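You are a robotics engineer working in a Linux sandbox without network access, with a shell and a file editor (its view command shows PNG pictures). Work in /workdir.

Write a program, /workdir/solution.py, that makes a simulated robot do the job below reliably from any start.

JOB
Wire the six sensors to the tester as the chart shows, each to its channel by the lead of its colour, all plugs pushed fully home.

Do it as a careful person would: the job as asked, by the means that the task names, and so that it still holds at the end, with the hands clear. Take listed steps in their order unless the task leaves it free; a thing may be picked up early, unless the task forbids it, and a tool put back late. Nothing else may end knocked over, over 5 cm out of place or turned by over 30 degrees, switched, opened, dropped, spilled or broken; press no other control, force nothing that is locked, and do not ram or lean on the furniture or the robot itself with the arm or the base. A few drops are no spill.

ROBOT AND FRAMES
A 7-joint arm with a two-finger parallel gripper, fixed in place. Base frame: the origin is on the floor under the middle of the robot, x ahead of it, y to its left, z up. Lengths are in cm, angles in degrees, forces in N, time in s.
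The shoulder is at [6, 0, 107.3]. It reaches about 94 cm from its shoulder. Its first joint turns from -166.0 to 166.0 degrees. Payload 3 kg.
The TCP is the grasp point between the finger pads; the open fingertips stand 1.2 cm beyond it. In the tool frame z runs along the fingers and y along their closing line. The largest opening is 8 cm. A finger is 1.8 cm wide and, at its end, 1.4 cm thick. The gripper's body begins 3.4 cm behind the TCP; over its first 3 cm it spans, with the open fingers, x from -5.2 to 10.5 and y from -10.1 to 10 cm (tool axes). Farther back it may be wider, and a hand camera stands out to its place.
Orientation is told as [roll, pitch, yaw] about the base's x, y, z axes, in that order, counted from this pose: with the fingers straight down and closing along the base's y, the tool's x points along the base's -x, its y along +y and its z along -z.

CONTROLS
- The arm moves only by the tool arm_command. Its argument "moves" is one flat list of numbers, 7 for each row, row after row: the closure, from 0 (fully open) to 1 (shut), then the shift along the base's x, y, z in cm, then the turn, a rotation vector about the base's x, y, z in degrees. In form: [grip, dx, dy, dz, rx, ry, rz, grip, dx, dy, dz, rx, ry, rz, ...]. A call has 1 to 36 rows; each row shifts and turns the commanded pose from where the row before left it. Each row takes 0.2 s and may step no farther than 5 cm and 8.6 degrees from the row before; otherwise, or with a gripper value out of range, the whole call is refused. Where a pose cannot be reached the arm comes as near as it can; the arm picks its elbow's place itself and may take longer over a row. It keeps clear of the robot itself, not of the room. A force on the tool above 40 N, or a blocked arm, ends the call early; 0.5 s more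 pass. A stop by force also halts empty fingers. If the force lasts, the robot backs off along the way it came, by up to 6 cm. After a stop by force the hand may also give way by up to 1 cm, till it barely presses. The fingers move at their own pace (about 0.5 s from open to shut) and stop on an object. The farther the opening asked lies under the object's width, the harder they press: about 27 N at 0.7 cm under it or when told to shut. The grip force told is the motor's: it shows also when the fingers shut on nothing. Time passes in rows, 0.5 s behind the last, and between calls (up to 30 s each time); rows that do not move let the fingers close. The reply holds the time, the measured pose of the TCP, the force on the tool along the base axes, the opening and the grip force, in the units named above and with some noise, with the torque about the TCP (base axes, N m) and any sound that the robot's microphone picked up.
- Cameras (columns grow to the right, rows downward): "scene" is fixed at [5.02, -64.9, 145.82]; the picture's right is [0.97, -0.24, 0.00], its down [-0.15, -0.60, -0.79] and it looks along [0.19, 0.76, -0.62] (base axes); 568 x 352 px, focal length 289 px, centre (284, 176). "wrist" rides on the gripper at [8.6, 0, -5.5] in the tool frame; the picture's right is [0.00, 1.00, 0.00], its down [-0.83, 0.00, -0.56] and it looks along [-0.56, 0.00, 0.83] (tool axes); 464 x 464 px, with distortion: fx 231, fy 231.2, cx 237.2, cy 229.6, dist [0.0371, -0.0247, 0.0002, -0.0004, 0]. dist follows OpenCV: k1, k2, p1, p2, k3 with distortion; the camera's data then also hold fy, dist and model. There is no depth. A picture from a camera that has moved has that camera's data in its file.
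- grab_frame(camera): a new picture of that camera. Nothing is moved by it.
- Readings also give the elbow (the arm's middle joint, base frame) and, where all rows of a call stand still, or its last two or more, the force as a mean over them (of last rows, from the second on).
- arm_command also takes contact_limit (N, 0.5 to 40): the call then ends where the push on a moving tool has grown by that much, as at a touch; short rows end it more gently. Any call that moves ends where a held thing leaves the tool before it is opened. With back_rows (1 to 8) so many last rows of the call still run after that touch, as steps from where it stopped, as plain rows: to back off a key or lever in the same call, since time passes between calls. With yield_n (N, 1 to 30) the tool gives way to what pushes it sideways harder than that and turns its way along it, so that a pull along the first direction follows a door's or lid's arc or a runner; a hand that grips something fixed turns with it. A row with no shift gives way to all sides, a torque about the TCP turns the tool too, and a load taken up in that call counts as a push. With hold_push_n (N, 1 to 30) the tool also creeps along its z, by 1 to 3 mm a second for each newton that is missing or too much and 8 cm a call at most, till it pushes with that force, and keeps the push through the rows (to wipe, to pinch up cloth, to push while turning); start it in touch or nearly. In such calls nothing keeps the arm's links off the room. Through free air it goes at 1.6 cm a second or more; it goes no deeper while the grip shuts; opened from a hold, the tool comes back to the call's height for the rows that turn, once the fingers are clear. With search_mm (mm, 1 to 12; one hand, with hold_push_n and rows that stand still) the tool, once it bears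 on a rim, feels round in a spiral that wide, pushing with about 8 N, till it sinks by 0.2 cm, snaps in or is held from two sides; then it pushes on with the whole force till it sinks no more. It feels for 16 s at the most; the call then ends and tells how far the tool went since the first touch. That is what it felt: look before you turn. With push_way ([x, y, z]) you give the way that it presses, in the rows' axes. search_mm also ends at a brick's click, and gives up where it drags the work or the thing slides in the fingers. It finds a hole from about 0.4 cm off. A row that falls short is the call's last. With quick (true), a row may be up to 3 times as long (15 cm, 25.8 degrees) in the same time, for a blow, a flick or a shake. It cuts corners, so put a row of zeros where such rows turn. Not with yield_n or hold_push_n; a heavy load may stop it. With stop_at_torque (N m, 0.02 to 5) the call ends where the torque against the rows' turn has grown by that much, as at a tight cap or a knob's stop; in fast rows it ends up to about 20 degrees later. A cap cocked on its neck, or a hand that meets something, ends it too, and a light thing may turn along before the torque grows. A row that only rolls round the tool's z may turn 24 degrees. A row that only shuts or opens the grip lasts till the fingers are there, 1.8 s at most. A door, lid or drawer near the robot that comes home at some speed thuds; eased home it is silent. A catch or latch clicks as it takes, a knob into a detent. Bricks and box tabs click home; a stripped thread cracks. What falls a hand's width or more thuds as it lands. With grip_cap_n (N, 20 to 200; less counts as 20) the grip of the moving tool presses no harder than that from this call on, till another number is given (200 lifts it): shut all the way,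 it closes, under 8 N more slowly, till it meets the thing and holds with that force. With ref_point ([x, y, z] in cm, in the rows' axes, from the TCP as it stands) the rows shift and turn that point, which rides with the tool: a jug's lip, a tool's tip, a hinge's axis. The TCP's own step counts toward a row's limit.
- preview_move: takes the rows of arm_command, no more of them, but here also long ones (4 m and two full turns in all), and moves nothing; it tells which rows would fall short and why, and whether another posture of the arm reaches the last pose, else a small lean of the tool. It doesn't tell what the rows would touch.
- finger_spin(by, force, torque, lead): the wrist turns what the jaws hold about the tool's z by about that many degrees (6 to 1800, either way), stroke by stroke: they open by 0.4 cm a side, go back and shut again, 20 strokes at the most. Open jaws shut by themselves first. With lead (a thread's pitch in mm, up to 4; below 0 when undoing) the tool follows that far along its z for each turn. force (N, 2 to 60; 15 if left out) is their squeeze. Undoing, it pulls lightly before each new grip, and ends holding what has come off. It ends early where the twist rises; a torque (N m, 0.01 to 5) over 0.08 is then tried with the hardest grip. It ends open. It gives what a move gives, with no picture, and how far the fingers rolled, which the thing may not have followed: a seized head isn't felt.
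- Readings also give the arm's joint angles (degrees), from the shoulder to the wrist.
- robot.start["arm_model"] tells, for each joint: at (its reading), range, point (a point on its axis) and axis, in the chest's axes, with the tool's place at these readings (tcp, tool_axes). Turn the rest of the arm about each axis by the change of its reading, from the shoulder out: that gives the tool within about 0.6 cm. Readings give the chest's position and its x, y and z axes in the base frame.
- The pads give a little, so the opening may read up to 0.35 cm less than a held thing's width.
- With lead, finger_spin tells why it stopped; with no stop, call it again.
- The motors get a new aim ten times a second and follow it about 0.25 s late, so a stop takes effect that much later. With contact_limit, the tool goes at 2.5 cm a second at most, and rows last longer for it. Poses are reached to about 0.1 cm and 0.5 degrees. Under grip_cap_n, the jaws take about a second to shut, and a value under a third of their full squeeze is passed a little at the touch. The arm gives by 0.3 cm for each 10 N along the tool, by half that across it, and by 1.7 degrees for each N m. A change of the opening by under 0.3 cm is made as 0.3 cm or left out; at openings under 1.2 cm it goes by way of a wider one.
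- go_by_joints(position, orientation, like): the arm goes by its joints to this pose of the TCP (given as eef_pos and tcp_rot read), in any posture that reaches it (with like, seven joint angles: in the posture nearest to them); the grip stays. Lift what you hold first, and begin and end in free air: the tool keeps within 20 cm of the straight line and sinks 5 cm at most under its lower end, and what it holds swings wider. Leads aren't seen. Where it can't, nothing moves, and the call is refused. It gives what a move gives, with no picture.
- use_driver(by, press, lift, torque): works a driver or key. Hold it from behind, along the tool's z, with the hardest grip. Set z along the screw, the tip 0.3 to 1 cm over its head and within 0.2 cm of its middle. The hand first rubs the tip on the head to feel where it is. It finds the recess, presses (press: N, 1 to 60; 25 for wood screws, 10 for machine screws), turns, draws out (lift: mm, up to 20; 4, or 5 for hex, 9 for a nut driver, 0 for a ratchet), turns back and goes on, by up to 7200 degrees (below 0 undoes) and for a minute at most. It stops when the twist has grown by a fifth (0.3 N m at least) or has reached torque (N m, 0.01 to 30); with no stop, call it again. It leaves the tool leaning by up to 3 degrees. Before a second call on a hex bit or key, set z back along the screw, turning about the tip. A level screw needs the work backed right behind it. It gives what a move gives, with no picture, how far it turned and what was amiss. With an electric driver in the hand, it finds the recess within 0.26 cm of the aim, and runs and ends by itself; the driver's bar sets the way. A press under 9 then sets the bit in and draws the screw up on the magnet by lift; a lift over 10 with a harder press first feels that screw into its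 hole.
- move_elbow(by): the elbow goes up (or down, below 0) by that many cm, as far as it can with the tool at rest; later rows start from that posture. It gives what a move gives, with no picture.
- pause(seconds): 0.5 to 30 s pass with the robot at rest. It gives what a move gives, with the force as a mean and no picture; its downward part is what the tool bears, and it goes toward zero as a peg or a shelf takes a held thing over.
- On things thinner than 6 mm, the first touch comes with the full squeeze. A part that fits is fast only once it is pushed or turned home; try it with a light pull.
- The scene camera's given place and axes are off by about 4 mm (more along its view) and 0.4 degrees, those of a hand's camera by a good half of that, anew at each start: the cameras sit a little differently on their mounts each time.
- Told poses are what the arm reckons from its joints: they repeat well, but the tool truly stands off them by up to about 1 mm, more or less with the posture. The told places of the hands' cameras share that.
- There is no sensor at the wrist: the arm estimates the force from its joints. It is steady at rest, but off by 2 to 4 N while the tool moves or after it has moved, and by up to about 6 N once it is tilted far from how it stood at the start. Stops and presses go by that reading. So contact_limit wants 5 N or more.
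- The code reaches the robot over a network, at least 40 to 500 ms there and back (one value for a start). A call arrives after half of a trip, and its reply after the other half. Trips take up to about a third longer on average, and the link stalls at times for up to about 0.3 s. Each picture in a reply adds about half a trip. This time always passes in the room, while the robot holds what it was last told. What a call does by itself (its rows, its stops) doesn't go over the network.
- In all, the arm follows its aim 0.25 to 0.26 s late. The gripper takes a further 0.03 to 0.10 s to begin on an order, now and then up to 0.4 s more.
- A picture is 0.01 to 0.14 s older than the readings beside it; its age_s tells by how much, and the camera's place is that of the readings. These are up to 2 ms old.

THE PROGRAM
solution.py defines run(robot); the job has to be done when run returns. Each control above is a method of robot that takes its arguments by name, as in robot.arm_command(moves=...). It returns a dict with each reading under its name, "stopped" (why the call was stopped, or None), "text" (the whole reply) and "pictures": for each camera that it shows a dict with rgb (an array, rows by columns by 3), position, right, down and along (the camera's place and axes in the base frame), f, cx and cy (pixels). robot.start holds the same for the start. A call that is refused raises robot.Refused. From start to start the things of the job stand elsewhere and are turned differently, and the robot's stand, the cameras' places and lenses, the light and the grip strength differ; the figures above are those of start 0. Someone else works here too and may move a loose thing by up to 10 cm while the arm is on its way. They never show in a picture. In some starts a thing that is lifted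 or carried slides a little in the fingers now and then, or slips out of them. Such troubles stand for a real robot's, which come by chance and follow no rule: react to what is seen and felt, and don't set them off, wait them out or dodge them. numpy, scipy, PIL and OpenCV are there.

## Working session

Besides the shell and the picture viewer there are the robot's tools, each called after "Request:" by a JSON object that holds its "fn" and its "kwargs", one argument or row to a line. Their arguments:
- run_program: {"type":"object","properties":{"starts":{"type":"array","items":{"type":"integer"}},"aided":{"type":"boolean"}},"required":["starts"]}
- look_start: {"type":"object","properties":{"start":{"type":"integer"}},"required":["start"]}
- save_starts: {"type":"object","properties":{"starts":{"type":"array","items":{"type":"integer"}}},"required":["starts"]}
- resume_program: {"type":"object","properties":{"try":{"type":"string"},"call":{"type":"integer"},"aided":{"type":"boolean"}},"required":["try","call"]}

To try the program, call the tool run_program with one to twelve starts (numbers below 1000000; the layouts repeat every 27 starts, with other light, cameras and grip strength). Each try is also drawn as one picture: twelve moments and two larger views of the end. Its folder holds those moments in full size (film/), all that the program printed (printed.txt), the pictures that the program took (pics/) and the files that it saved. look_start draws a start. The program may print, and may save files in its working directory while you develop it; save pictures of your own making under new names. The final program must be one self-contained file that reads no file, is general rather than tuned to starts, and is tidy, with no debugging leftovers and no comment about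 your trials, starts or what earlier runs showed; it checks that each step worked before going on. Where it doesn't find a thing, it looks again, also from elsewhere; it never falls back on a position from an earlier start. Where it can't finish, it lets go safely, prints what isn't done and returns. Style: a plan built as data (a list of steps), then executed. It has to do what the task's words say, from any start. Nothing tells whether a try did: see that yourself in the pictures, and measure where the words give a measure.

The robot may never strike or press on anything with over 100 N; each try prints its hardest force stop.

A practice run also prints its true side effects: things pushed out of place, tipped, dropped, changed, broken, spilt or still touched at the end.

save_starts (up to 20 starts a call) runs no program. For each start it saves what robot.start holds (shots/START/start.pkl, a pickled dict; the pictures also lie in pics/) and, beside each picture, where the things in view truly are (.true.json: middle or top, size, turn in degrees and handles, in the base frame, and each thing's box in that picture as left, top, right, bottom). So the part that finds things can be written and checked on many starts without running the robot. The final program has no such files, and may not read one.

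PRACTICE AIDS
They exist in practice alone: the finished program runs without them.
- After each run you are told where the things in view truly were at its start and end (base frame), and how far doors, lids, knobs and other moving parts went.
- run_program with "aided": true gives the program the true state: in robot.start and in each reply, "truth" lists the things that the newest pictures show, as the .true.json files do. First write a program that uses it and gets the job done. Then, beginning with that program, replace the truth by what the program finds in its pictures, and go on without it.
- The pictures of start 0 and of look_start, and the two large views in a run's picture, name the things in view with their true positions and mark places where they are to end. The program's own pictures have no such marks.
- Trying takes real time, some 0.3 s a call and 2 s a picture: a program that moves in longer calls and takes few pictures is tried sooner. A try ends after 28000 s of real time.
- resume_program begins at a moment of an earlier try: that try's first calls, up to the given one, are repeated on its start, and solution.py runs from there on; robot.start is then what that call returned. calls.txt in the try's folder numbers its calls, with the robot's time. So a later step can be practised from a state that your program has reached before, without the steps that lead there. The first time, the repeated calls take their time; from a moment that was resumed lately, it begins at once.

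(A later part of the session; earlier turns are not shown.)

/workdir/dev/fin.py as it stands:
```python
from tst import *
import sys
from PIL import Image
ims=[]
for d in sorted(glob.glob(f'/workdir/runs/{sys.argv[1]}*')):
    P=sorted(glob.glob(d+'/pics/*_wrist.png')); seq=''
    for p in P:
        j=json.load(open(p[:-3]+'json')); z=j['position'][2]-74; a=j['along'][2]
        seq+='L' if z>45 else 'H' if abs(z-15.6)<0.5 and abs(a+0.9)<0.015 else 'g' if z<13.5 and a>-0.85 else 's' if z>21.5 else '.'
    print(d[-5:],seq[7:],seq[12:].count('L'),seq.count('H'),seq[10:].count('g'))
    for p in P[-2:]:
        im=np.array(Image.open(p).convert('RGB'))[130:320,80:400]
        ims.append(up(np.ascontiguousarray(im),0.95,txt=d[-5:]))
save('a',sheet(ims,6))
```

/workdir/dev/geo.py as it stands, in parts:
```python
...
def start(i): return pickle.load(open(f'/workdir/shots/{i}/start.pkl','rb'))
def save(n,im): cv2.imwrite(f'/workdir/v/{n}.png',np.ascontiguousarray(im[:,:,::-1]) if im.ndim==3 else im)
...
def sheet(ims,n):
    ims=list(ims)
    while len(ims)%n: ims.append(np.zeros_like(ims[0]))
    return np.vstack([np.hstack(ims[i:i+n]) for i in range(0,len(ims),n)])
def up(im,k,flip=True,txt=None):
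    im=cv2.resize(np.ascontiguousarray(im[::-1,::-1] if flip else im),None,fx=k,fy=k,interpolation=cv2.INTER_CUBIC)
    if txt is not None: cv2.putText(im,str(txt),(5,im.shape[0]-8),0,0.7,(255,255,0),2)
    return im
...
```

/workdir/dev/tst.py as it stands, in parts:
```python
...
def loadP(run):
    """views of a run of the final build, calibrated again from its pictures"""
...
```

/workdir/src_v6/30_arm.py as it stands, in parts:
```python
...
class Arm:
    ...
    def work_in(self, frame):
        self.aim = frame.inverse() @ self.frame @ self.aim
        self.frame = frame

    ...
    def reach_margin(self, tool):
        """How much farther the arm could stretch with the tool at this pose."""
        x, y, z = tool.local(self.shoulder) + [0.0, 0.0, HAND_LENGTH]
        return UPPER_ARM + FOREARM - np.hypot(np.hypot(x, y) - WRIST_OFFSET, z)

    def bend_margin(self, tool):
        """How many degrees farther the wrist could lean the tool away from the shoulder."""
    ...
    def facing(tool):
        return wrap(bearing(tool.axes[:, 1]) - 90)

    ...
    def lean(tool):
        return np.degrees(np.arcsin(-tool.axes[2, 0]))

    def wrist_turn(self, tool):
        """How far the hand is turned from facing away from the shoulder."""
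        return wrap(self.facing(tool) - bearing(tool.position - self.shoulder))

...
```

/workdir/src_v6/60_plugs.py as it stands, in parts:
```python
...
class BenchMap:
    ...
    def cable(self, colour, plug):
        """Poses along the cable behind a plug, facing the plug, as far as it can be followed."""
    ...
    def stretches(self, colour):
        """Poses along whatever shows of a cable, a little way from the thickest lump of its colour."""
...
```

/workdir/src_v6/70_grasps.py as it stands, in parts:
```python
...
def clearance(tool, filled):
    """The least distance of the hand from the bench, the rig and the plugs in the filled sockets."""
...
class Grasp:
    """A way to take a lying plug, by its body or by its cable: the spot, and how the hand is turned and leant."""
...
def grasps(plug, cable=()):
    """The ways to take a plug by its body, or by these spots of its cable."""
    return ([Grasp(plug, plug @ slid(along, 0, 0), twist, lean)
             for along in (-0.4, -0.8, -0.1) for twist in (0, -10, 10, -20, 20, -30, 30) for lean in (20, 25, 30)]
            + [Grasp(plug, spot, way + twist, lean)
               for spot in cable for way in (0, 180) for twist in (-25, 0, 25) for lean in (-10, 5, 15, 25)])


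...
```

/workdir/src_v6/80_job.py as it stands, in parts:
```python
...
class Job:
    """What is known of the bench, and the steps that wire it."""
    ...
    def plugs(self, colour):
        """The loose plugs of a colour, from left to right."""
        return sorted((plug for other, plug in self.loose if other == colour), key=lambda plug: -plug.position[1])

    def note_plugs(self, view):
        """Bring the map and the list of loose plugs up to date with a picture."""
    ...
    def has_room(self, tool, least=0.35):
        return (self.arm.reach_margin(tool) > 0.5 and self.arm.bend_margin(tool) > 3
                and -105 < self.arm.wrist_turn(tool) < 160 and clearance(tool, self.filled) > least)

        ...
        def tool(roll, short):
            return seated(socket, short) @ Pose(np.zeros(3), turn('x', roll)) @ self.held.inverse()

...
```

Request:
{"fn": "run_program", "kwargs": {
  "starts": [67500,67501,67502,67504,67508,67511,67513,67515,67517,67520,67521,67525]
}}

```text
start 67500: the program ran to its end; ended at 878 s after 297 calls; force stops 0; side effects: none; picture: runs/024_start67500/film.png
truly, at the start (base frame, cm): yellow lead middle [58.3, 37.2, 74.3]; yellow plug middle [70.1, 39.4, 74.7], turned -89.0 degrees; yellow plug middle [70.2, 32.4, 74.7], turned -89.0 degrees; blue lead middle [58.9, 52.9, 74.3]; blue plug middle [68.5, 60.7, 74.7], turned -67.0 degrees; blue plug middle [71.3, 54.2, 74.7], turned -67.0 degrees; red lead middle [52.3, 20.0, 74.3]; red plug middle [64.5, 17.1, 74.7], turned -119.0 degrees; red plug middle [61.0, 11.0, 74.7], turned -119.0 degrees; purple lead middle [50.4, 31.1, 74.3]; purple plug middle [62.9, 32.0, 74.7], turned -102.0 degrees; purple plug middle [61.3, 25.2, 74.7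], turned -102.0 degrees; white lead middle [58.1, -20.4, 74.3]; white plug middle [67.4, -12.1, 74.7], turned -64.0 degrees; white plug middle [70.4, -18.4, 74.7], turned -64.0 degrees; orange lead middle [43.0, 5.0, 74.2]
truly, at the end (base frame, cm): yellow lead middle [63.0, 40.2, 75.9]; yellow plug middle [73.0, 29.0, 78.2], turned -90.0 degrees; yellow plug middle [73.0, 51.1, 78.2], turned 90.0 degrees; blue lead middle [62.9, 32.6, 77.2]; blue plug middle [73.0, 20.2, 78.2], turned -90.0 degrees; blue plug middle [73.0, 44.5, 78.2], turned 90.0 degrees; red lead middle [62.7, 26.4, 75.6]; red plug middle [73.0, 37.9, 78.2], turned -90.0 degrees; red plug middle [73.0, 15.8, 78.2], turned -90.0 degrees; purple lead middle [63.5, 11.0, 75.8]; purple plug middle [73.0, 24.6, 78.2], turned -90.0 degrees; purple plug middle [73.0, -1.9, 78.2], turned -90.0 degrees; white lead middle [61.9, -0.5, 75.5]; white plug middle [73.0, 7.0, 78.2], turned -90.0 degrees; white plug middle [73.0, -8.5, 78.2], turned -90.0 degrees; orange lead middle [63.5, -1.4, 76.0]

start 67501: the program ran to its end; ended at 844 s after 286 calls; force stops 0; side effects: none; picture: runs/024_start67501/film.png
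truly, at the start (base frame, cm): yellow lead middle [57.4, 40.6, 74.4]; yellow plug middle [69.8, 40.2, 74.7], turned -107.0 degrees; yellow plug middle [67.8, 33.6, 74.7], turned -108.0 degrees; blue lead middle [60.0, 47.1, 74.4]; blue plug middle [68.3, 56.2, 74.7], turned -60.0 degrees; blue plug middle [72.2, 50.4, 74.7], turned -60.0 degrees; red lead middle [55.8, 10.5, 74.5]; red plug middle [68.2, 9.1, 74.7], turned -117.0 degrees; red plug middle [65.0, 2.9, 74.7], turned -117.0 degrees; purple lead middle [50.1, 21.5, 74.3]; purple plug middle [62.3, 18.9, 74.7], turned -119.0 degrees; purple plug middle [58.9, 12.7, 74.7], turned -119.0 degrees; white lead middle [57.8, -26.1, 74.3]; white plug middle [69.2, -21.0, 74.7], turned -82.0 degrees; white plug middle [70.1, -27.9, 74.7], turned -82.0 degrees; orange lead middle [45.8, 6.9, 74.3]
truly, at the end (base frame, cm): yellow lead middle [62.9, 35.4, 75.9]; yellow plug middle [73.0, 24.0, 78.2], turned -90.0 degrees; yellow plug middle [73.0, 46.1, 78.2], turned 90.0 degrees; blue lead middle [68.5, 40.3, 75.8]; blue plug middle [67.5, 53.2, 74.7], turned -7.0 degrees; blue plug middle [73.6, 50.3, 74.8], turned -5.0 degrees; red lead middle [63.0, 23.1, 76.1]; red plug middle [73.0, 10.8, 78.2], turned -90.0 degrees; red plug middle [73.0, 32.9, 78.2], turned 90.0 degrees; purple lead middle [63.5, 6.0, 75.8]; purple plug middle [73.0, 19.6, 78.2], turned -90.0 degrees; purple plug middle [73.0, -6.9, 78.2], turned -91.0 degrees; white lead middle [61.9, -5.4, 75.6]; white plug middle [73.0, 2.0, 78.2], turned -90.0 degrees; white plug middle [72.9, -13.5, 78.2], turned -90.0 degrees; orange lead middle [63.9, -6.8, 75.9]
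Not done: could not connect the blue lead
Not done: the blue lead is not in socket B
Not done: the blue lead is not in socket 3

start 67502: the program ran to its end; ended at 845 s after 286 calls; force stops 0; side effects: none; picture: runs/024_start67502/film.png
truly, at the start (base frame, cm): yellow lead middle [47.5, 44.9, 74.3]; yellow plug middle [60.5, 45.8, 74.7], turned -103.0 degrees; yellow plug middle [57.8, 39.1, 74.7], turned -95.0 degrees; blue lead middle [47.0, 48.4, 74.6]; blue plug middle [53.9, 58.0, 74.7], turned -58.0 degrees; blue plug middle [59.1, 53.2, 74.7], turned -57.0 degrees; red lead middle [51.8, 7.3, 74.3]; red plug middle [63.0, 11.5, 74.7], turned -79.0 degrees; red plug middle [64.3, 4.6, 74.7], turned -79.0 degrees; purple lead middle [46.8, 28.9, 74.3]; purple plug middle [58.5, 24.5, 74.7], turned -127.0 degrees; purple plug middle [54.3, 18.9, 74.7], turned -127.0 degrees; white lead middle [59.3, -30.9, 74.3]; white plug middle [66.5, -20.8, 74.7], turned -52.0 degrees; white plug middle [70.8, -26.3, 74.7], turned -52.0 degrees; orange lead middle [40.5, 1.6, 74.3]
truly, at the end (base frame, cm): yellow lead middle [57.7, 39.7, 75.6]; yellow plug middle [68.0, 51.1, 78.2], turned -90.0 degrees; yellow plug middle [68.0, 29.0, 78.2], turned -91.0 degrees; blue lead middle [57.9, 31.8, 76.3]; blue plug middle [68.0, 44.5, 78.2], turned -90.0 degrees; blue plug middle [68.0, 20.2, 78.2], turned -90.0 degrees; red lead middle [58.1, 26.4, 75.6]; red plug middle [68.0, 15.8, 78.2], turned 90.0 degrees; red plug middle [68.0, 37.9, 78.2], turned -90.0 degrees; purple lead middle [58.7, 11.6, 76.4]; purple plug middle [68.0, -1.9, 78.2], turned -90.0 degrees; purple plug middle [68.0, 24.6, 78.2], turned 90.0 degrees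; white lead middle [57.1, -1.3, 76.1]; white plug middle [68.0, -8.5, 78.2], turned 90.0 degrees; white plug middle [68.0, 7.0, 78.2], turned -90.0 degrees; orange lead middle [58.9, -1.8, 75.8]

start 67504: the program ran to its end; ended at 783 s after 284 calls; force stops 0; side effects: none; picture: runs/024_start67504/film.png
truly, at the start (base frame, cm): yellow lead middle [15.8, 46.5, 74.4]; yellow plug middle [22.4, 57.0, 74.7], turned -48.0 degrees; yellow plug middle [27.1, 51.8, 74.7], turned -49.0 degrees; blue lead middle [12.9, 63.4, 74.3]; blue plug middle [17.5, 74.9, 74.7], turned -38.0 degrees; blue plug middle [23.0, 70.6, 74.7], turned -38.0 degrees; red lead middle [43.0, 30.3, 74.3]; red plug middle [41.6, 42.7, 74.7], turned -10.0 degrees; red plug middle [48.5, 41.5, 74.7], turned -10.0 degrees; purple lead middle [23.4, 50.1, 74.3]; purple plug middle [31.5, 59.6, 74.7], turned -57.0 degrees; purple plug middle [35.3, 53.7, 74.7], turned -57.0 degrees; white lead middle [53.4, 8.8, 74.3]; white plug middle [56.5, 20.8, 74.7], turned -31.0 degrees; white plug middle [62.5, 17.2, 74.7], turned -31.0 degrees; orange lead middle [45.3, 16.6, 74.3]
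truly, at the end (base frame, cm): yellow lead middle [23.0, 59.1, 75.8]; yellow plug middle [38.1, 58.0, 78.2], turned -45.0 degrees; yellow plug middle [22.5, 73.6, 78.2], turned 135.0 degrees; blue lead middle [28.4, 53.4, 76.9]; blue plug middle [44.4, 51.8, 78.2], turned -45.0 degrees; blue plug middle [27.2, 68.9, 78.2], turned 135.0 degrees; red lead middle [32.2, 49.2, 75.6]; red plug middle [31.9, 64.3, 78.2], turned -45.0 degrees; red plug middle [47.5, 48.6, 78.2], turned -45.0 degrees; purple lead middle [43.8, 38.9, 75.8]; purple plug middle [41.3, 54.9, 78.2], turned -45.0 degrees; purple plug middle [60.0, 36.1, 78.2], turned -46.0 degrees; white lead middle [51.7, 28.8, 75.6]; white plug middle [53.7, 42.4, 78.2], turned -45.0 degrees; white plug middle [64.7, 31.5, 78.2], turned -45.0 degrees; orange lead middle [53.5, 29.4, 75.7]

start 67508: the program ran to its end; ended at 849 s after 287 calls; force stops 0; side effects: none; picture: runs/024_start67508/film.png
truly, at the start (base frame, cm): yellow lead middle [25.7, 46.8, 74.3]; blue lead middle [5.0, 71.0, 74.3]; red lead middle [41.1, 35.5, 74.4]; red plug middle [45.1, 47.8, 74.7], turned -46.0 degrees; red plug middle [49.9, 42.8, 74.7], turned -46.0 degrees; purple lead middle [34.1, 30.7, 74.3]; purple plug middle [39.7, 41.8, 74.7], turned -43.0 degrees; purple plug middle [44.8, 37.1, 74.7], turned -43.0 degrees; white lead middle [49.9, 10.1, 74.3]; white plug middle [60.2, 17.1, 74.7], turned -72.0 degrees; white plug middle [62.3, 10.5, 74.7], turned -72.0 degrees; orange lead middle [50.2, 24.4, 74.3]; orange plug middle [59.2, 32.9, 74.7], turned -63.0 degrees; orange plug middle [62.4, 26.7, 74.7], turned -63.0 degrees
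truly, at the end (base frame, cm): yellow lead middle [23.3, 58.3, 75.6]; yellow plug middle [22.5, 73.6, 78.2], turned -45.0 degrees; yellow plug middle [38.1, 58.0, 78.2], turned -45.0 degrees; blue lead middle [28.9, 53.0, 76.0]; blue plug middle [27.2, 68.9, 78.2], turned -45.0 degrees; blue plug middle [44.4, 51.7, 78.2], turned -45.0 degrees; red lead middle [32.5, 49.8, 75.7]; red plug middle [47.5, 48.6, 78.2], turned -45.0 degrees; red plug middle [31.9, 64.2, 78.2], turned 135.0 degrees; purple lead middle [44.2, 38.6, 75.7]; purple plug middle [41.3, 54.8, 78.2], turned -45.0 degrees; purple plug middle [60.0, 36.1, 78.2], turned -46.0 degrees; white lead middle [51.9, 28.9, 76.0]; white plug middle [64.7, 31.4, 78.2], turned 135.0 degrees; white plug middle [53.7, 42.4, 78.2], turned -45.0 degrees; orange lead middle [53.6, 29.3, 75.7]

start 67511: the program ran to its end; ended at 855 s after 285 calls; force stops 0; side effects: none; picture: runs/024_start67511/film.png
truly, at the start (base frame, cm): yellow lead middle [17.9, 62.5, 74.5]; yellow plug middle [30.4, 61.6, 74.7], turned -80.0 degrees; blue lead middle [14.4, 65.2, 74.4]; red lead middle [43.1, 40.7, 74.3]; red plug middle [52.8, 48.6, 74.7], turned -67.0 degrees; red plug middle [55.5, 42.1, 74.7], turned -67.0 degrees; purple lead middle [27.7, 49.6, 74.3]; purple plug middle [39.0, 54.7, 74.7], turned -82.0 degrees; purple plug middle [40.0, 47.7, 74.7], turned -82.0 degrees; white lead middle [58.9, 9.4, 74.3]; white plug middle [59.5, 21.9, 74.7], turned -19.0 degrees; white plug middle [66.1, 19.6, 74.7], turned -19.0 degrees; orange lead middle [54.9, 20.5, 74.3]; orange plug middle [55.6, 32.6, 74.7], turned -15.0 degrees; orange plug middle [62.4, 30.7, 74.7], turned -15.0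 degrees
truly, at the end (base frame, cm): yellow lead middle [26.8, 61.9, 75.6]; yellow plug middle [26.1, 77.1, 78.2], turned -45.0 degrees; yellow plug middle [41.7, 61.5, 78.2], turned -46.0 degrees; blue lead middle [32.1, 57.0, 76.4]; blue plug middle [47.9, 55.3, 78.2], turned -45.0 degrees; blue plug middle [30.7, 72.5, 78.2], turned 135.0 degrees; red lead middle [36.4, 52.5, 75.9]; red plug middle [51.0, 52.2, 78.2], turned 135.0 degrees; red plug middle [35.4, 67.8, 78.2], turned -45.0 degrees; purple lead middle [47.8, 42.1, 75.7]; purple plug middle [44.8, 58.4, 78.2], turned -45.0 degrees; purple plug middle [63.5, 39.7, 78.2], turned -46.0 degrees; white lead middle [55.5, 32.2, 76.4]; white plug middle [68.2, 35.0, 78.2], turned 135.0 degrees; white plug middle [57.3, 45.9, 78.2], turned -45.0 degrees; orange lead middle [57.3, 33.4, 76.2]

start 67513: the program ran to its end; ended at 998 s after 331 calls; force stops 0; side effects: none; picture: runs/024_start67513/film.png
truly, at the start (base frame, cm): yellow lead middle [25.2, 60.1, 74.3]; blue lead middle [18.3, 57.6, 74.4]; red lead middle [45.4, 42.9, 74.3]; red plug middle [54.3, 51.7, 74.7], turned -62.0 degrees; red plug middle [57.6, 45.5, 74.7], turned -62.0 degrees; purple lead middle [34.4, 46.2, 74.3]; purple plug middle [41.0, 56.8, 74.7], turned -48.0 degrees; purple plug middle [45.6, 51.5, 74.7], turned -48.0 degrees; white lead middle [61.7, 26.0, 74.3]; white plug middle [72.6, 31.8, 74.7], turned -77.0 degrees; white plug middle [74.1, 24.9, 74.7], turned -77.0 degrees; orange lead middle [52.0, 25.1, 74.4]; orange plug middle [52.3, 37.6, 74.7], turned -17.0 degrees; orange plug middle [59.0, 35.4, 74.7], turned -19.0 degrees
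truly, at the end (base frame, cm): yellow lead middle [30.4, 66.7, 77.7]; yellow plug middle [29.6, 80.6, 78.2], turned -45.0 degrees; yellow plug middle [45.2, 65.0, 78.2], turned -45.0 degrees; blue lead middle [36.0, 60.2, 75.8]; blue plug middle [34.3, 76.0, 78.2], turned -45.0 degrees; blue plug middle [51.4, 58.8, 78.2], turned -46.0 degrees; red lead middle [40.2, 55.8, 76.4]; red plug middle [38.9, 71.3, 78.2], turned 142.0 degrees; red plug middle [54.6, 55.7, 78.2], turned -45.0 degrees; purple lead middle [50.8, 46.0, 75.7]; purple plug middle [48.3, 61.9, 78.1], turned -44.0 degrees; purple plug middle [67.0, 43.2, 78.2], turned -47.0 degrees; white lead middle [59.2, 35.9, 75.9]; white plug middle [71.7, 38.5, 78.2], turned 135.0 degrees; white plug middle [60.8, 49.4, 78.1], turned -44.0 degrees; orange lead middle [60.6, 36.7, 76.3]

start 67515: the program ran to its end; ended at 874 s after 298 calls; force stops 0; side effects: none; picture: runs/024_start67515/film.png
truly, at the start (base frame, cm): yellow lead middle [23.9, 48.6, 74.3]; yellow plug middle [26.5, 60.8, 74.7], turned -29.0 degrees; yellow plug middle [32.7, 57.4, 74.7], turned -29.0 degrees; blue lead middle [8.4, 66.0, 74.3]; blue plug middle [17.3, 74.7, 74.7], turned -62.0 degrees; blue plug middle [20.6, 68.5, 74.7], turned -62.0 degrees; red lead middle [39.2, 40.7, 74.3]; red plug middle [50.1, 46.7, 74.7], turned -77.0 degrees; red plug middle [51.7, 39.9, 74.7], turned -77.0 degrees; purple lead middle [30.3, 40.3, 74.4]; purple plug middle [34.5, 52.0, 74.7], turned -36.0 degrees; purple plug middle [40.1, 47.9, 74.7], turned -37.0 degrees; white lead middle [65.3, 9.2, 74.3]; white plug middle [68.4, 21.3, 74.7], turned -31.0 degrees; white plug middle [74.4, 17.7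, 74.7], turned -31.0 degrees; orange lead middle [52.2, 21.3, 74.3]
truly, at the end (base frame, cm): yellow lead middle [26.8, 61.8, 75.7]; yellow plug middle [26.0, 77.1, 78.2], turned -45.0 degrees; yellow plug middle [41.7, 61.5, 78.2], turned -46.0 degrees; blue lead middle [32.1, 57.1, 76.2]; blue plug middle [47.9, 55.3, 78.2], turned -45.0 degrees; blue plug middle [30.7, 72.5, 78.1], turned 135.0 degrees; red lead middle [35.7, 52.9, 75.7]; red plug middle [35.4, 67.8, 78.2], turned -45.0 degrees; red plug middle [51.0, 52.2, 78.2], turned -45.0 degrees; purple lead middle [47.4, 42.7, 75.5]; purple plug middle [44.8, 58.4, 78.2], turned -45.0 degrees; purple plug middle [63.5, 39.7, 78.2], turned -45.0 degrees; white lead middle [54.5, 32.9, 75.8]; white plug middle [57.2, 46.0, 78.2], turned -45.0 degrees; white plug middle [68.2, 35.0, 78.2], turned -45.0 degrees; orange lead middle [57.0, 33.4, 75.7]

start 67517: the program ran to its end; ended at 859 s after 301 calls; force stops 0; side effects: none; picture: runs/024_start67517/film.png
truly, at the start (base frame, cm): yellow lead middle [12.4, 37.4, 74.3]; yellow plug middle [10.8, 49.7, 74.7], turned -9.0 degrees; yellow plug middle [17.7, 48.7, 74.7], turned -9.0 degrees; blue lead middle [-2.4, 75.1, 74.3]; blue plug middle [9.0, 80.0, 74.7], turned -83.0 degrees; blue plug middle [9.9, 73.1, 74.7], turned -83.0 degrees; red lead middle [29.1, 31.7, 74.3]; red plug middle [36.0, 42.1, 74.7], turned -50.0 degrees; red plug middle [40.5, 36.7, 74.7], turned -50.0 degrees; purple lead middle [24.7, 40.8, 74.3]; purple plug middle [29.3, 52.4, 74.7], turned -38.0 degrees; purple plug middle [34.8, 48.0, 74.7], turned -38.0 degrees; white lead middle [47.6, 12.4, 74.4]; white plug middle [55.0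, 22.4, 74.7], turned -50.0 degrees; white plug middle [59.3, 16.9, 74.7], turned -54.0 degrees; orange lead middle [41.0, 18.1, 74.4]
truly, at the end (base frame, cm): yellow lead middle [15.7, 58.9, 76.0]; yellow plug middle [31.1, 58.0, 78.2], turned -45.0 degrees; yellow plug middle [15.4, 73.6, 78.1], turned 135.0 degrees; blue lead middle [21.9, 52.8, 76.4]; blue plug middle [20.1, 68.9, 78.2], turned -45.0 degrees; blue plug middle [37.3, 51.8, 78.2], turned -45.0 degrees; red lead middle [25.7, 49.0, 75.4]; red plug middle [24.8, 64.3, 78.2], turned -45.0 degrees; red plug middle [40.4, 48.7, 78.2], turned -46.0 degrees; purple lead middle [37.2, 39.3, 76.3]; purple plug middle [52.9, 36.1, 78.2], turned -45.0 degrees; purple plug middle [34.2, 54.9, 78.2], turned 35.0 degrees; white lead middle [45.2, 28.5, 76.2]; white plug middle [57.6, 31.5, 78.2], turned 135.0 degrees; white plug middle [46.6, 42.4, 78.2], turned -45.0 degrees; orange lead middle [46.2, 29.9, 76.1]

start 67520: the program ran to its end; ended at 869 s after 309 calls; force stops 0; side effects: none; picture: runs/024_start67520/film.png
truly, at the start (base frame, cm): yellow lead middle [53.1, 24.7, 74.3]; yellow plug middle [64.9, 28.5, 74.7], turned -88.0 degrees; yellow plug middle [65.1, 21.5, 74.7], turned -88.0 degrees; blue lead middle [52.4, 34.6, 74.3]; blue plug middle [63.2, 40.9, 74.7], turned -76.0 degrees; blue plug middle [64.9, 34.1, 74.7], turned -76.0 degrees; red lead middle [64.9, -3.4, 74.3]; red plug middle [76.9, -0.1, 74.7], turned -91.0 degrees; red plug middle [76.8, -7.1, 74.7], turned -91.0 degrees; purple lead middle [62.2, 15.2, 74.3]; purple plug middle [71.9, 23.7, 74.7], turned -76.0 degrees; purple plug middle [73.6, 16.9, 74.7], turned -76.0 degrees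; white lead middle [51.6, -38.1, 74.3]; white plug middle [60.4, -29.2, 74.7], turned -61.0 degrees; white plug middle [63.8, -35.3, 74.7], turned -61.0 degrees; orange lead middle [64.1, -22.2, 74.3]
truly, at the end (base frame, cm): yellow lead middle [67.9, 24.6, 76.0]; yellow plug middle [78.0, 14.0, 78.2], turned 90.0 degrees; yellow plug middle [78.0, 36.1, 78.2], turned -90.0 degrees; blue lead middle [68.1, 17.7, 76.3]; blue plug middle [78.0, 5.2, 78.2], turned -90.0 degrees; blue plug middle [78.0, 29.5, 78.2], turned 90.0 degrees; red lead middle [68.2, 13.4, 76.0]; red plug middle [78.0, 0.8, 78.2], turned -90.0 degrees; red plug middle [78.0, 22.9, 78.2], turned -90.0 degrees; purple lead middle [68.8, -4.3, 75.9]; purple plug middle [78.0, 9.6, 78.2], turned -90.0 degrees; purple plug middle [78.0, -16.9, 78.2], turned -91.0 degrees; white lead middle [66.9, -15.4, 75.6]; white plug middle [78.0, -8.0, 78.2], turned -90.0 degrees; white plug middle [78.0, -23.5, 78.2], turned -90.0 degrees; orange lead middle [69.0, -16.9, 76.0]

start 67521: the program ran to its end; ended at 858 s after 315 calls; force stops 0; side effects: none; picture: runs/024_start67521/film.png
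truly, at the start (base frame, cm): yellow lead middle [4.4, 52.2, 74.3]; yellow plug middle [12.2, 61.9, 74.7], turned -56.0 degrees; yellow plug middle [16.2, 56.1, 74.7], turned -55.0 degrees; blue lead middle [-7.9, 61.2, 74.2]; blue plug middle [0.4, 70.5, 74.7], turned -58.0 degrees; blue plug middle [4.1, 64.6, 74.7], turned -58.0 degrees; red lead middle [37.2, 39.4, 74.3]; red plug middle [37.5, 51.8, 74.7], turned -18.0 degrees; red plug middle [44.1, 49.7, 74.7], turned -18.0 degrees; purple lead middle [16.6, 58.9, 74.3]; purple plug middle [25.5, 67.6, 74.7], turned -62.0 degrees; purple plug middle [28.8, 61.4, 74.7], turned -62.0 degrees; white lead middle [33.4, 19.3, 74.1]; white plug middle [41.7, 28.6, 74.7], turned -58.0 degrees; white plug middle [45.3, 22.6, 74.7], turned -58.0 degrees; orange lead middle [38.4, 27.7, 74.9]
truly, at the end (base frame, cm): yellow lead middle [16.2, 65.3, 75.6]; yellow plug middle [15.4, 80.7, 78.1], turned -46.0 degrees; yellow plug middle [31.1, 65.1, 78.2], turned -45.0 degrees; blue lead middle [21.9, 60.0, 76.0]; blue plug middle [20.1, 76.0, 78.2], turned -45.0 degrees; blue plug middle [37.3, 58.8, 78.2], turned -46.0 degrees; red lead middle [25.0, 57.2, 76.4]; red plug middle [24.8, 71.3, 78.2], turned -16.0 degrees; red plug middle [40.4, 55.7, 78.1], turned -45.0 degrees; purple lead middle [36.9, 45.7, 75.9]; purple plug middle [34.2, 61.9, 78.2], turned -44.0 degrees; purple plug middle [52.9, 43.2, 78.2], turned -45.0 degrees; white lead middle [43.8, 36.8, 76.4]; white plug middle [57.6, 38.5, 78.2], turned -45.0 degrees; white plug middle [46.6, 49.5, 78.2], turned 135.0 degrees; orange lead middle [46.9, 36.0, 76.0]

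start 67525: the program ran to its end; ended at 890 s after 291 calls; force stops 0; side effects: none; picture: runs/024_start67525/film.png
truly, at the start (base frame, cm): yellow lead middle [20.9, 59.9, 74.3]; yellow plug middle [27.5, 70.4, 74.7], turned -49.0 degrees; yellow plug middle [32.1, 65.1, 74.7], turned -49.0 degrees; blue lead middle [3.5, 68.9, 74.3]; blue plug middle [14.2, 75.4, 74.7], turned -75.0 degrees; blue plug middle [16.0, 68.7, 74.7], turned -75.0 degrees; red lead middle [39.2, 31.4, 74.3]; red plug middle [41.0, 43.8, 74.7], turned -24.0 degrees; red plug middle [47.4, 40.9, 74.7], turned -24.0 degrees; purple lead middle [32.5, 50.8, 74.3]; purple plug middle [42.7, 58.0, 74.7], turned -71.0 degrees; purple plug middle [44.9, 51.4, 74.7], turned -71.0 degrees; white lead middle [64.8, 17.2, 74.3]; white plug middle [74.6, 24.9, 74.7], turned -68.0 degrees; white plug middle [77.2, 18.4, 74.7], turned -68.0 degrees; orange lead middle [50.4, 20.3, 74.3]
truly, at the end (base frame, cm): yellow lead middle [26.5, 62.2, 75.6]; yellow plug middle [26.1, 77.1, 78.2], turned -45.0 degrees; yellow plug middle [41.7, 61.5, 78.2], turned -45.0 degrees; blue lead middle [32.1, 57.0, 76.6]; blue plug middle [47.9, 55.3, 78.2], turned -45.0 degrees; blue plug middle [30.7, 72.5, 78.2], turned 135.0 degrees; red lead middle [35.8, 52.9, 75.5]; red plug middle [35.4, 67.8, 78.2], turned -45.0 degrees; red plug middle [51.0, 52.1, 78.1], turned -45.0 degrees; purple lead middle [47.6, 42.1, 75.8]; purple plug middle [44.8, 58.4, 78.1], turned -45.0 degrees; purple plug middle [63.5, 39.7, 78.2], turned -46.0 degrees; white lead middle [55.4, 32.4, 76.0]; white plug middle [68.2, 35.0, 78.2], turned 135.0 degrees; white plug middle [57.3, 45.9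, 78.2], turned -45.0 degrees; orange lead middle [57.1, 32.8, 75.6]
```

```bash
cd /workdir/dev; python3 fin.py 024; cp ../v/a.png ../v/fin024.png; python3 - <<'E'
from tst import *
from PIL import Image
P=sorted(glob.glob('/workdir/runs/024_start67501/pics/*_wrist.png'))
print(len(P),[(i,p[-13:-10]) for i,p in enumerate(P)][55:])
E
```

```text
67500 ...ssss.gLH..gH..gLH..gH..gLH..gH...gLH..gH..gLH..gH....gLH...gH..... 6 12 12
67501 g.gsssss.gLH..gHH..gLH..gH..gLH..gH..gLH..gH..gLH..gH......................... 5 11 10
67502 gsssss.gLH..gH..gLH..gH..gLH..gH..gLH..gH..gLH..gHH..gLH..gH..... 6 13 12
67504 gsssss.gLH..gH...gLH..gH..gLH..gH...gLH..gH..gLH..gH..gLH..gH..... 6 12 12
67508 .gg.gsssss.gLH..gH..gLH..gH..gLH..gH..gLH..gH..gLH..gH..gLH..gH..... 6 12 13
67511 gsssss.gLH..gH..gLH..gH..gLH..gH...gLH..gH..gLH..gH..gLH..gH..... 6 12 12
67513 .gg.gssss.gLH..gH..gLH..gH..gLH..gH..gLH..gH...g...gLH..gH...g...gLH..gH..... 6 12 15
67515 gsssss.gLH..gH..gLH..gH.gH..gLH..gH..gLH..gH..gLH..gH...gLH..gH..... 6 13 13
67517 .....sssss.gLH..gH..gLH..gH...gLH...gH..gLH..gH..gLHH..gH..gLH..gH..... 6 13 12
67520 .sssss.gLH..gH..gLH..gH..gLH..gH..gLH..gH....gLH.gLH..gH..gLH..gH..... 7 13 13
67521 gsssss.gLH...gH..gLH..gH..gLH..gH..gLH..s.gH..gLH.gLH...gH..gLH..gH..... 7 13 13
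67525 g.gsssss.gLH...gH..gLH..gH..gLH..gH..gLH..gH..gLH..gH..gLH..gH..... 6 12 12
85 [(55, '256'), (56, '264'), (57, '266'), (58, '268'), (59, '273'), (60, '281'), (61, '283'), (62, '285'), (63, '287'), (64, '289'), (65, '291'), (66, '293'), (67, '296'), (68, '298'), (69, '300'), (70, '302'), (71, '304'), (72, '306'), (73, '308'), (74, '310'), (75, '312'), (76, '314'), (77, '316'), (78, '319'), (79, '321'), (80, '323'), (81, '325'), (82, '327'), (83, '329'), (84, '331')]
```

View /workdir/runs/024_start67501/film.png

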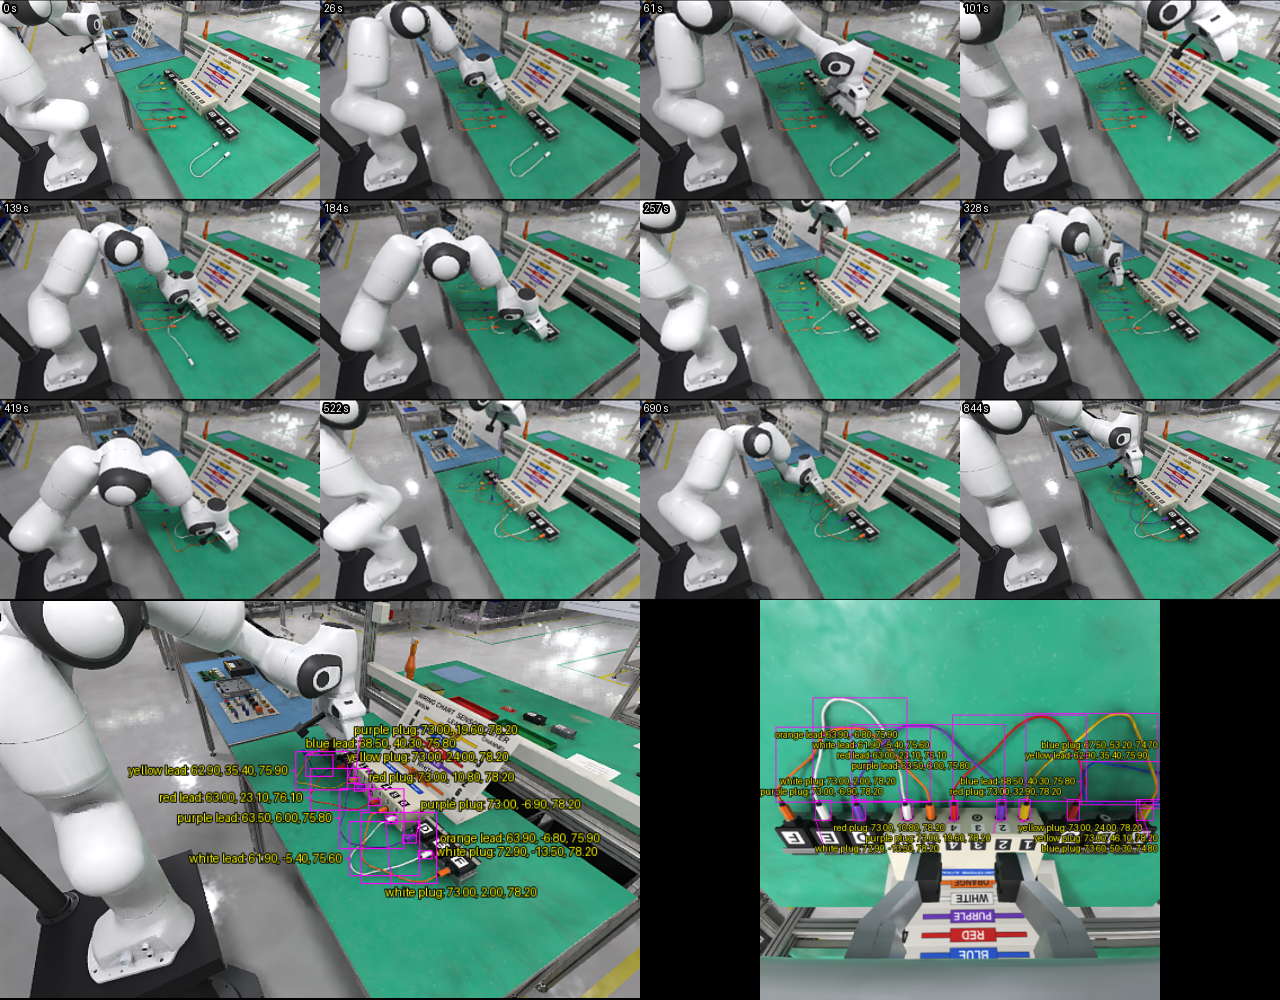

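```bash
cd /workdir/dev; python3 - <<'E'
from tst import *
V=loadP('024_start67501')
sel=[V[i] for i in (13,14,15,34,36,39,41,46,48,51,53,57,58,60,61,62)]
for v in sel: print(v.call,v.tool.position.round(1),end='; ')
save('a',sheet([up(v.rgb[:424],0.7,txt=v.call) for v in sel],6))
print(V[0].frame.position,V[0].frame.yaw)
E
```

```text
35 [-12.1  -0.1  24.1]; 37 [-12.1 -27.1  24. ]; 43 [  0.6 -33.2  12. ]; 149 [-10.4  -7.2  12. ]; 160 [-10.1  -3.5  49. ]; 176 [-17.   -6.8  12. ]; 184 [-16.1  -6.6   9.1]; 211 [-16.1 -20.    9. ]; 221 [-18.8   6.8  11.9]; 237 [ 2.1  6.2 12.1]; 241 [-5.2 27.4  8.5]; 266 [-16.2  38.7  12.1]; 268 [-22.5  35.9   8.6]; 281 [-3.5 33.6 12. ]; 283 [-6.7 40.7 12. ]; 285 [-4.1 35.  12. ]; [74.34 13.06 74.02] -0.003956376455403013
```

View /workdir/v/a.png

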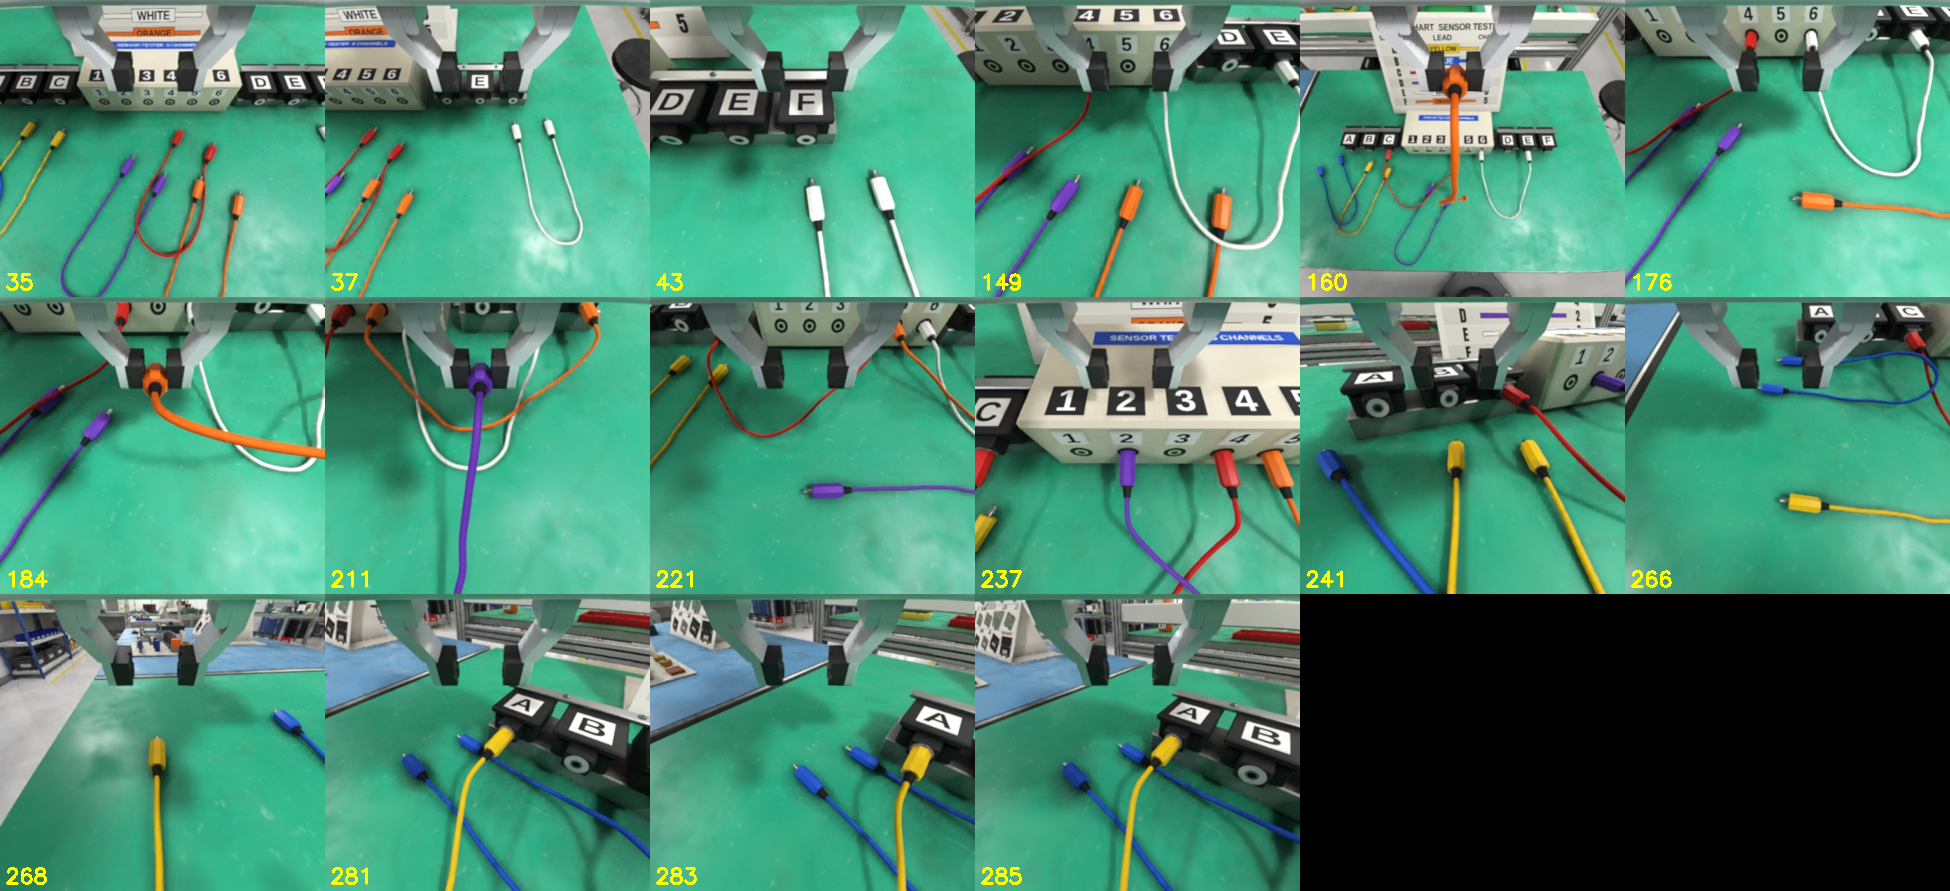

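```bash
cd /workdir/dev; cat > t501.py <<'E'
from tst import *
V=loadP('024_start67501')
st=pickle.load(open('/workdir/shots/21/start.pkl','rb'))
class R: start=st
job=Job(R); job.arm.work_in(V[0].frame); job.arm.mount=V[0].mount; job.palette=V[0].pal
job.wiring=dict(yellow=[0,3],blue=[1,5],red=[2,6],purple=[4,9],white=[8,10],orange=[7,11])
job.filled={s:c for c in job.wiring for s in job.wiring[c] if c!='blue'}
for v in V[57:63]: job.note_plugs(v)
E
python3 - <<'E'
exec(open('t501.py').read())
a=job.arm
def why(t): return f'reach {a.reach_margin(t):.1f} bend {a.bend_margin(t):.0f} turn {a.wrist_turn(t):.0f} clear {clearance(t,job.filled):.2f}'
for p in job.plugs('blue'):
    cab=job.bench.cable('blue',p); print(p.position,round(p.yaw),[(c.position[:2].round(1).tolist(),round(c.yaw)) for c in cab])
    G=grasps(p,cab); print(len(G),sum(job.has_room(g.tool) for g in G))
    for g in G:
        if g.by_body and g.along==-0.8 or abs(g.along+0.8)<1e-6: 
            if abs(a.lean(g.tool)-30)<1: print('  body',round(a.facing(g.tool)),round(a.lean(g.tool)),why(g.tool))
    for s in cab[::2]:
        for tw in (-25,-45,-60):
            print('  ',s.position[:2],tw,[why(Grasp(p,s,tw,l).tool) for l in (15,25)])
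print([(s.position[:2].round(1).tolist(),round(s.yaw)) for s in job.bench.stretches('blue')])
E
```

```text
[-7.01 40.09  0.7 ] 82 [([-7.4, 36.0], 88), ([-7.6, 34.4], 84), ([-7.8, 32.8], 83), ([-8.2, 31.3], 77), ([-8.5, 29.7], 77), ([-8.8, 28.1], 79), ([-8.9, 26.6], 86), ([-9.1, 25.0], 85)]
255 0
  body 82 30 reach 5.0 bend 57 turn 41 clear -2.28
  body 72 30 reach 5.8 bend 51 turn 31 clear -1.62
  body 92 30 reach 4.0 bend 65 turn 51 clear -1.62
  body 62 30 reach 6.3 bend 46 turn 21 clear -0.92
  body 102 30 reach 2.7 bend 73 turn 61 clear -0.37
  body 52 30 reach 6.6 bend 43 turn 11 clear -0.34
  body 112 30 reach 1.3 bend 84 turn 71 clear -1.27
   [-7.4  36.01] -25 ['reach 5.6 bend 65 turn 25 clear -0.93', 'reach 7.6 bend 50 turn 25 clear -0.90']
   [-7.4  36.01] -45 ['reach 6.0 bend 62 turn 5 clear -0.25', 'reach 8.2 bend 46 turn 5 clear 0.24']
   [-7.4  36.01] -60 ['reach 5.9 bend 63 turn -10 clear 0.62', 'reach 8.1 bend 47 turn -10 clear 0.80']
   [-7.78 32.84] -25 ['reach 7.9 bend 60 turn 20 clear -0.65', 'reach 10.0 bend 45 turn 20 clear -0.39']
   [-7.78 32.84] -45 ['reach 8.2 bend 58 turn 0 clear 0.03', 'reach 10.3 bend 42 turn 0 clear 0.67']
   [-7.78 32.84] -60 ['reach 8.1 bend 59 turn -15 clear 1.27', 'reach 10.2 bend 44 turn -15 clear 1.08']
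   [-8.51 29.72] -25 ['reach 10.4 bend 56 turn 16 clear -0.37', 'reach 12.5 bend 41 turn 16 clear -0.65']
   [-8.51 29.72] -45 ['reach 10.6 bend 54 turn -4 clear -0.01', 'reach 12.7 bend 39 turn -4 clear 0.32']
   [-8.51 29.72] -60 ['reach 10.4 bend 56 turn -19 clear 0.65', 'reach 12.4 bend 41 turn -19 clear 1.08']
   [-8.92 26.55] -25 ['reach 12.2 bend 54 turn 27 clear -0.60', 'reach 14.1 bend 41 turn 27 clear -0.66']
   [-8.92 26.55] -45 ['reach 12.6 bend 51 turn 7 clear 0.21', 'reach 14.7 bend 36 turn 7 clear 0.25']
   [-8.92 26.55] -60 ['reach 12.6 bend 52 turn -8 clear 0.59', 'reach 14.7 bend 36 turn -8 clear 1.08']
[-0.73 37.22  0.7 ] 87 [([-0.8, 33.1], 91), ([-0.9, 31.5], 86), ([-1.0, 29.9], 89), ([-0.8, 28.3], 94), ([-0.7, 26.7], 95), ([-0.6, 25.1], 95), ([-0.4, 23.6], 95), ([-0.7, 22.0], 81)]
255 0
  body 87 30 reach 1.0 bend 74 turn 51 clear -3.28
  body 77 30 reach 2.0 bend 65 turn 41 clear -2.82
  body 97 30 reach -0.3 bend 88 turn 61 clear -3.31
  body 67 30 reach 2.7 bend 58 turn 31 clear -2.82
  body 107 30 reach -1.7 bend 93 turn 71 clear -2.82
  body 57 30 reach 3.3 bend 53 turn 21 clear -2.82
  body 117 30 reach -3.3 bend 99 turn 81 clear -3.68
   [-0.84 33.13] -25 ['reach 1.9 bend 75 turn 31 clear -2.23', 'reach 3.8 bend 60 turn 31 clear -2.44']
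   [-0.84 33.13] -45 ['reach 2.4 bend 71 turn 11 clear -2.00', 'reach 4.6 bend 54 turn 11 clear -2.44']
   [-0.84 33.13] -60 ['reach 2.5 bend 71 turn -4 clear -1.61', 'reach 4.7 bend 53 turn -4 clear -1.74']
   [-0.97 29.93] -25 ['reach 3.7 bend 70 turn 31 clear -2.12', 'reach 5.6 bend 56 turn 31 clear -2.44']
   [-0.97 29.93] -45 ['reach 4.3 bend 66 turn 11 clear -1.85', 'reach 6.4 bend 50 turn 11 clear -2.44']
   [-0.97 29.93] -60 ['reach 4.4 bend 66 turn -4 clear -1.41', 'reach 6.5 bend 49 turn -4 clear -1.54']
   [-0.7  26.74] -25 ['reach 4.7 bend 69 turn 40 clear -2.33', 'reach 6.5 bend 57 turn 40 clear -2.44']
   [-0.7  26.74] -45 ['reach 5.5 bend 64 turn 20 clear -2.20', 'reach 7.6 bend 49 turn 20 clear -2.30']
   [-0.7  26.74] -60 ['reach 5.8 bend 63 turn 5 clear -1.88', 'reach 7.9 bend 47 turn 5 clear -1.99']
   [-0.43 23.56] -25 ['reach 6.0 bend 67 turn 41 clear -2.61', 'reach 7.6 bend 56 turn 41 clear -2.66']
   [-0.43 23.56] -45 ['reach 6.8 bend 62 turn 21 clear -2.47', 'reach 8.8 bend 47 turn 21 clear -2.57']
   [-0.43 23.56] -60 ['reach 7.0 bend 60 turn 6 clear -2.14', 'reach 9.2 bend 44 turn 6 clear -2.26']
[([-0.8, 31.6], -90), ([-7.0, 37.6], 70), ([-7.2, 36.0], 80), ([-1.0, 33.2], -90), ([-1.2, 30.2], -90), ([-7.4, 34.4], -90), ([-0.8, 28.8], -90), ([-7.8, 33.0], 80), ([-8.0, 31.4], 70), ([-0.6, 27.2], -90), ([-8.4, 30.0], 80), ([-0.4, 25.6], -90)]
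```

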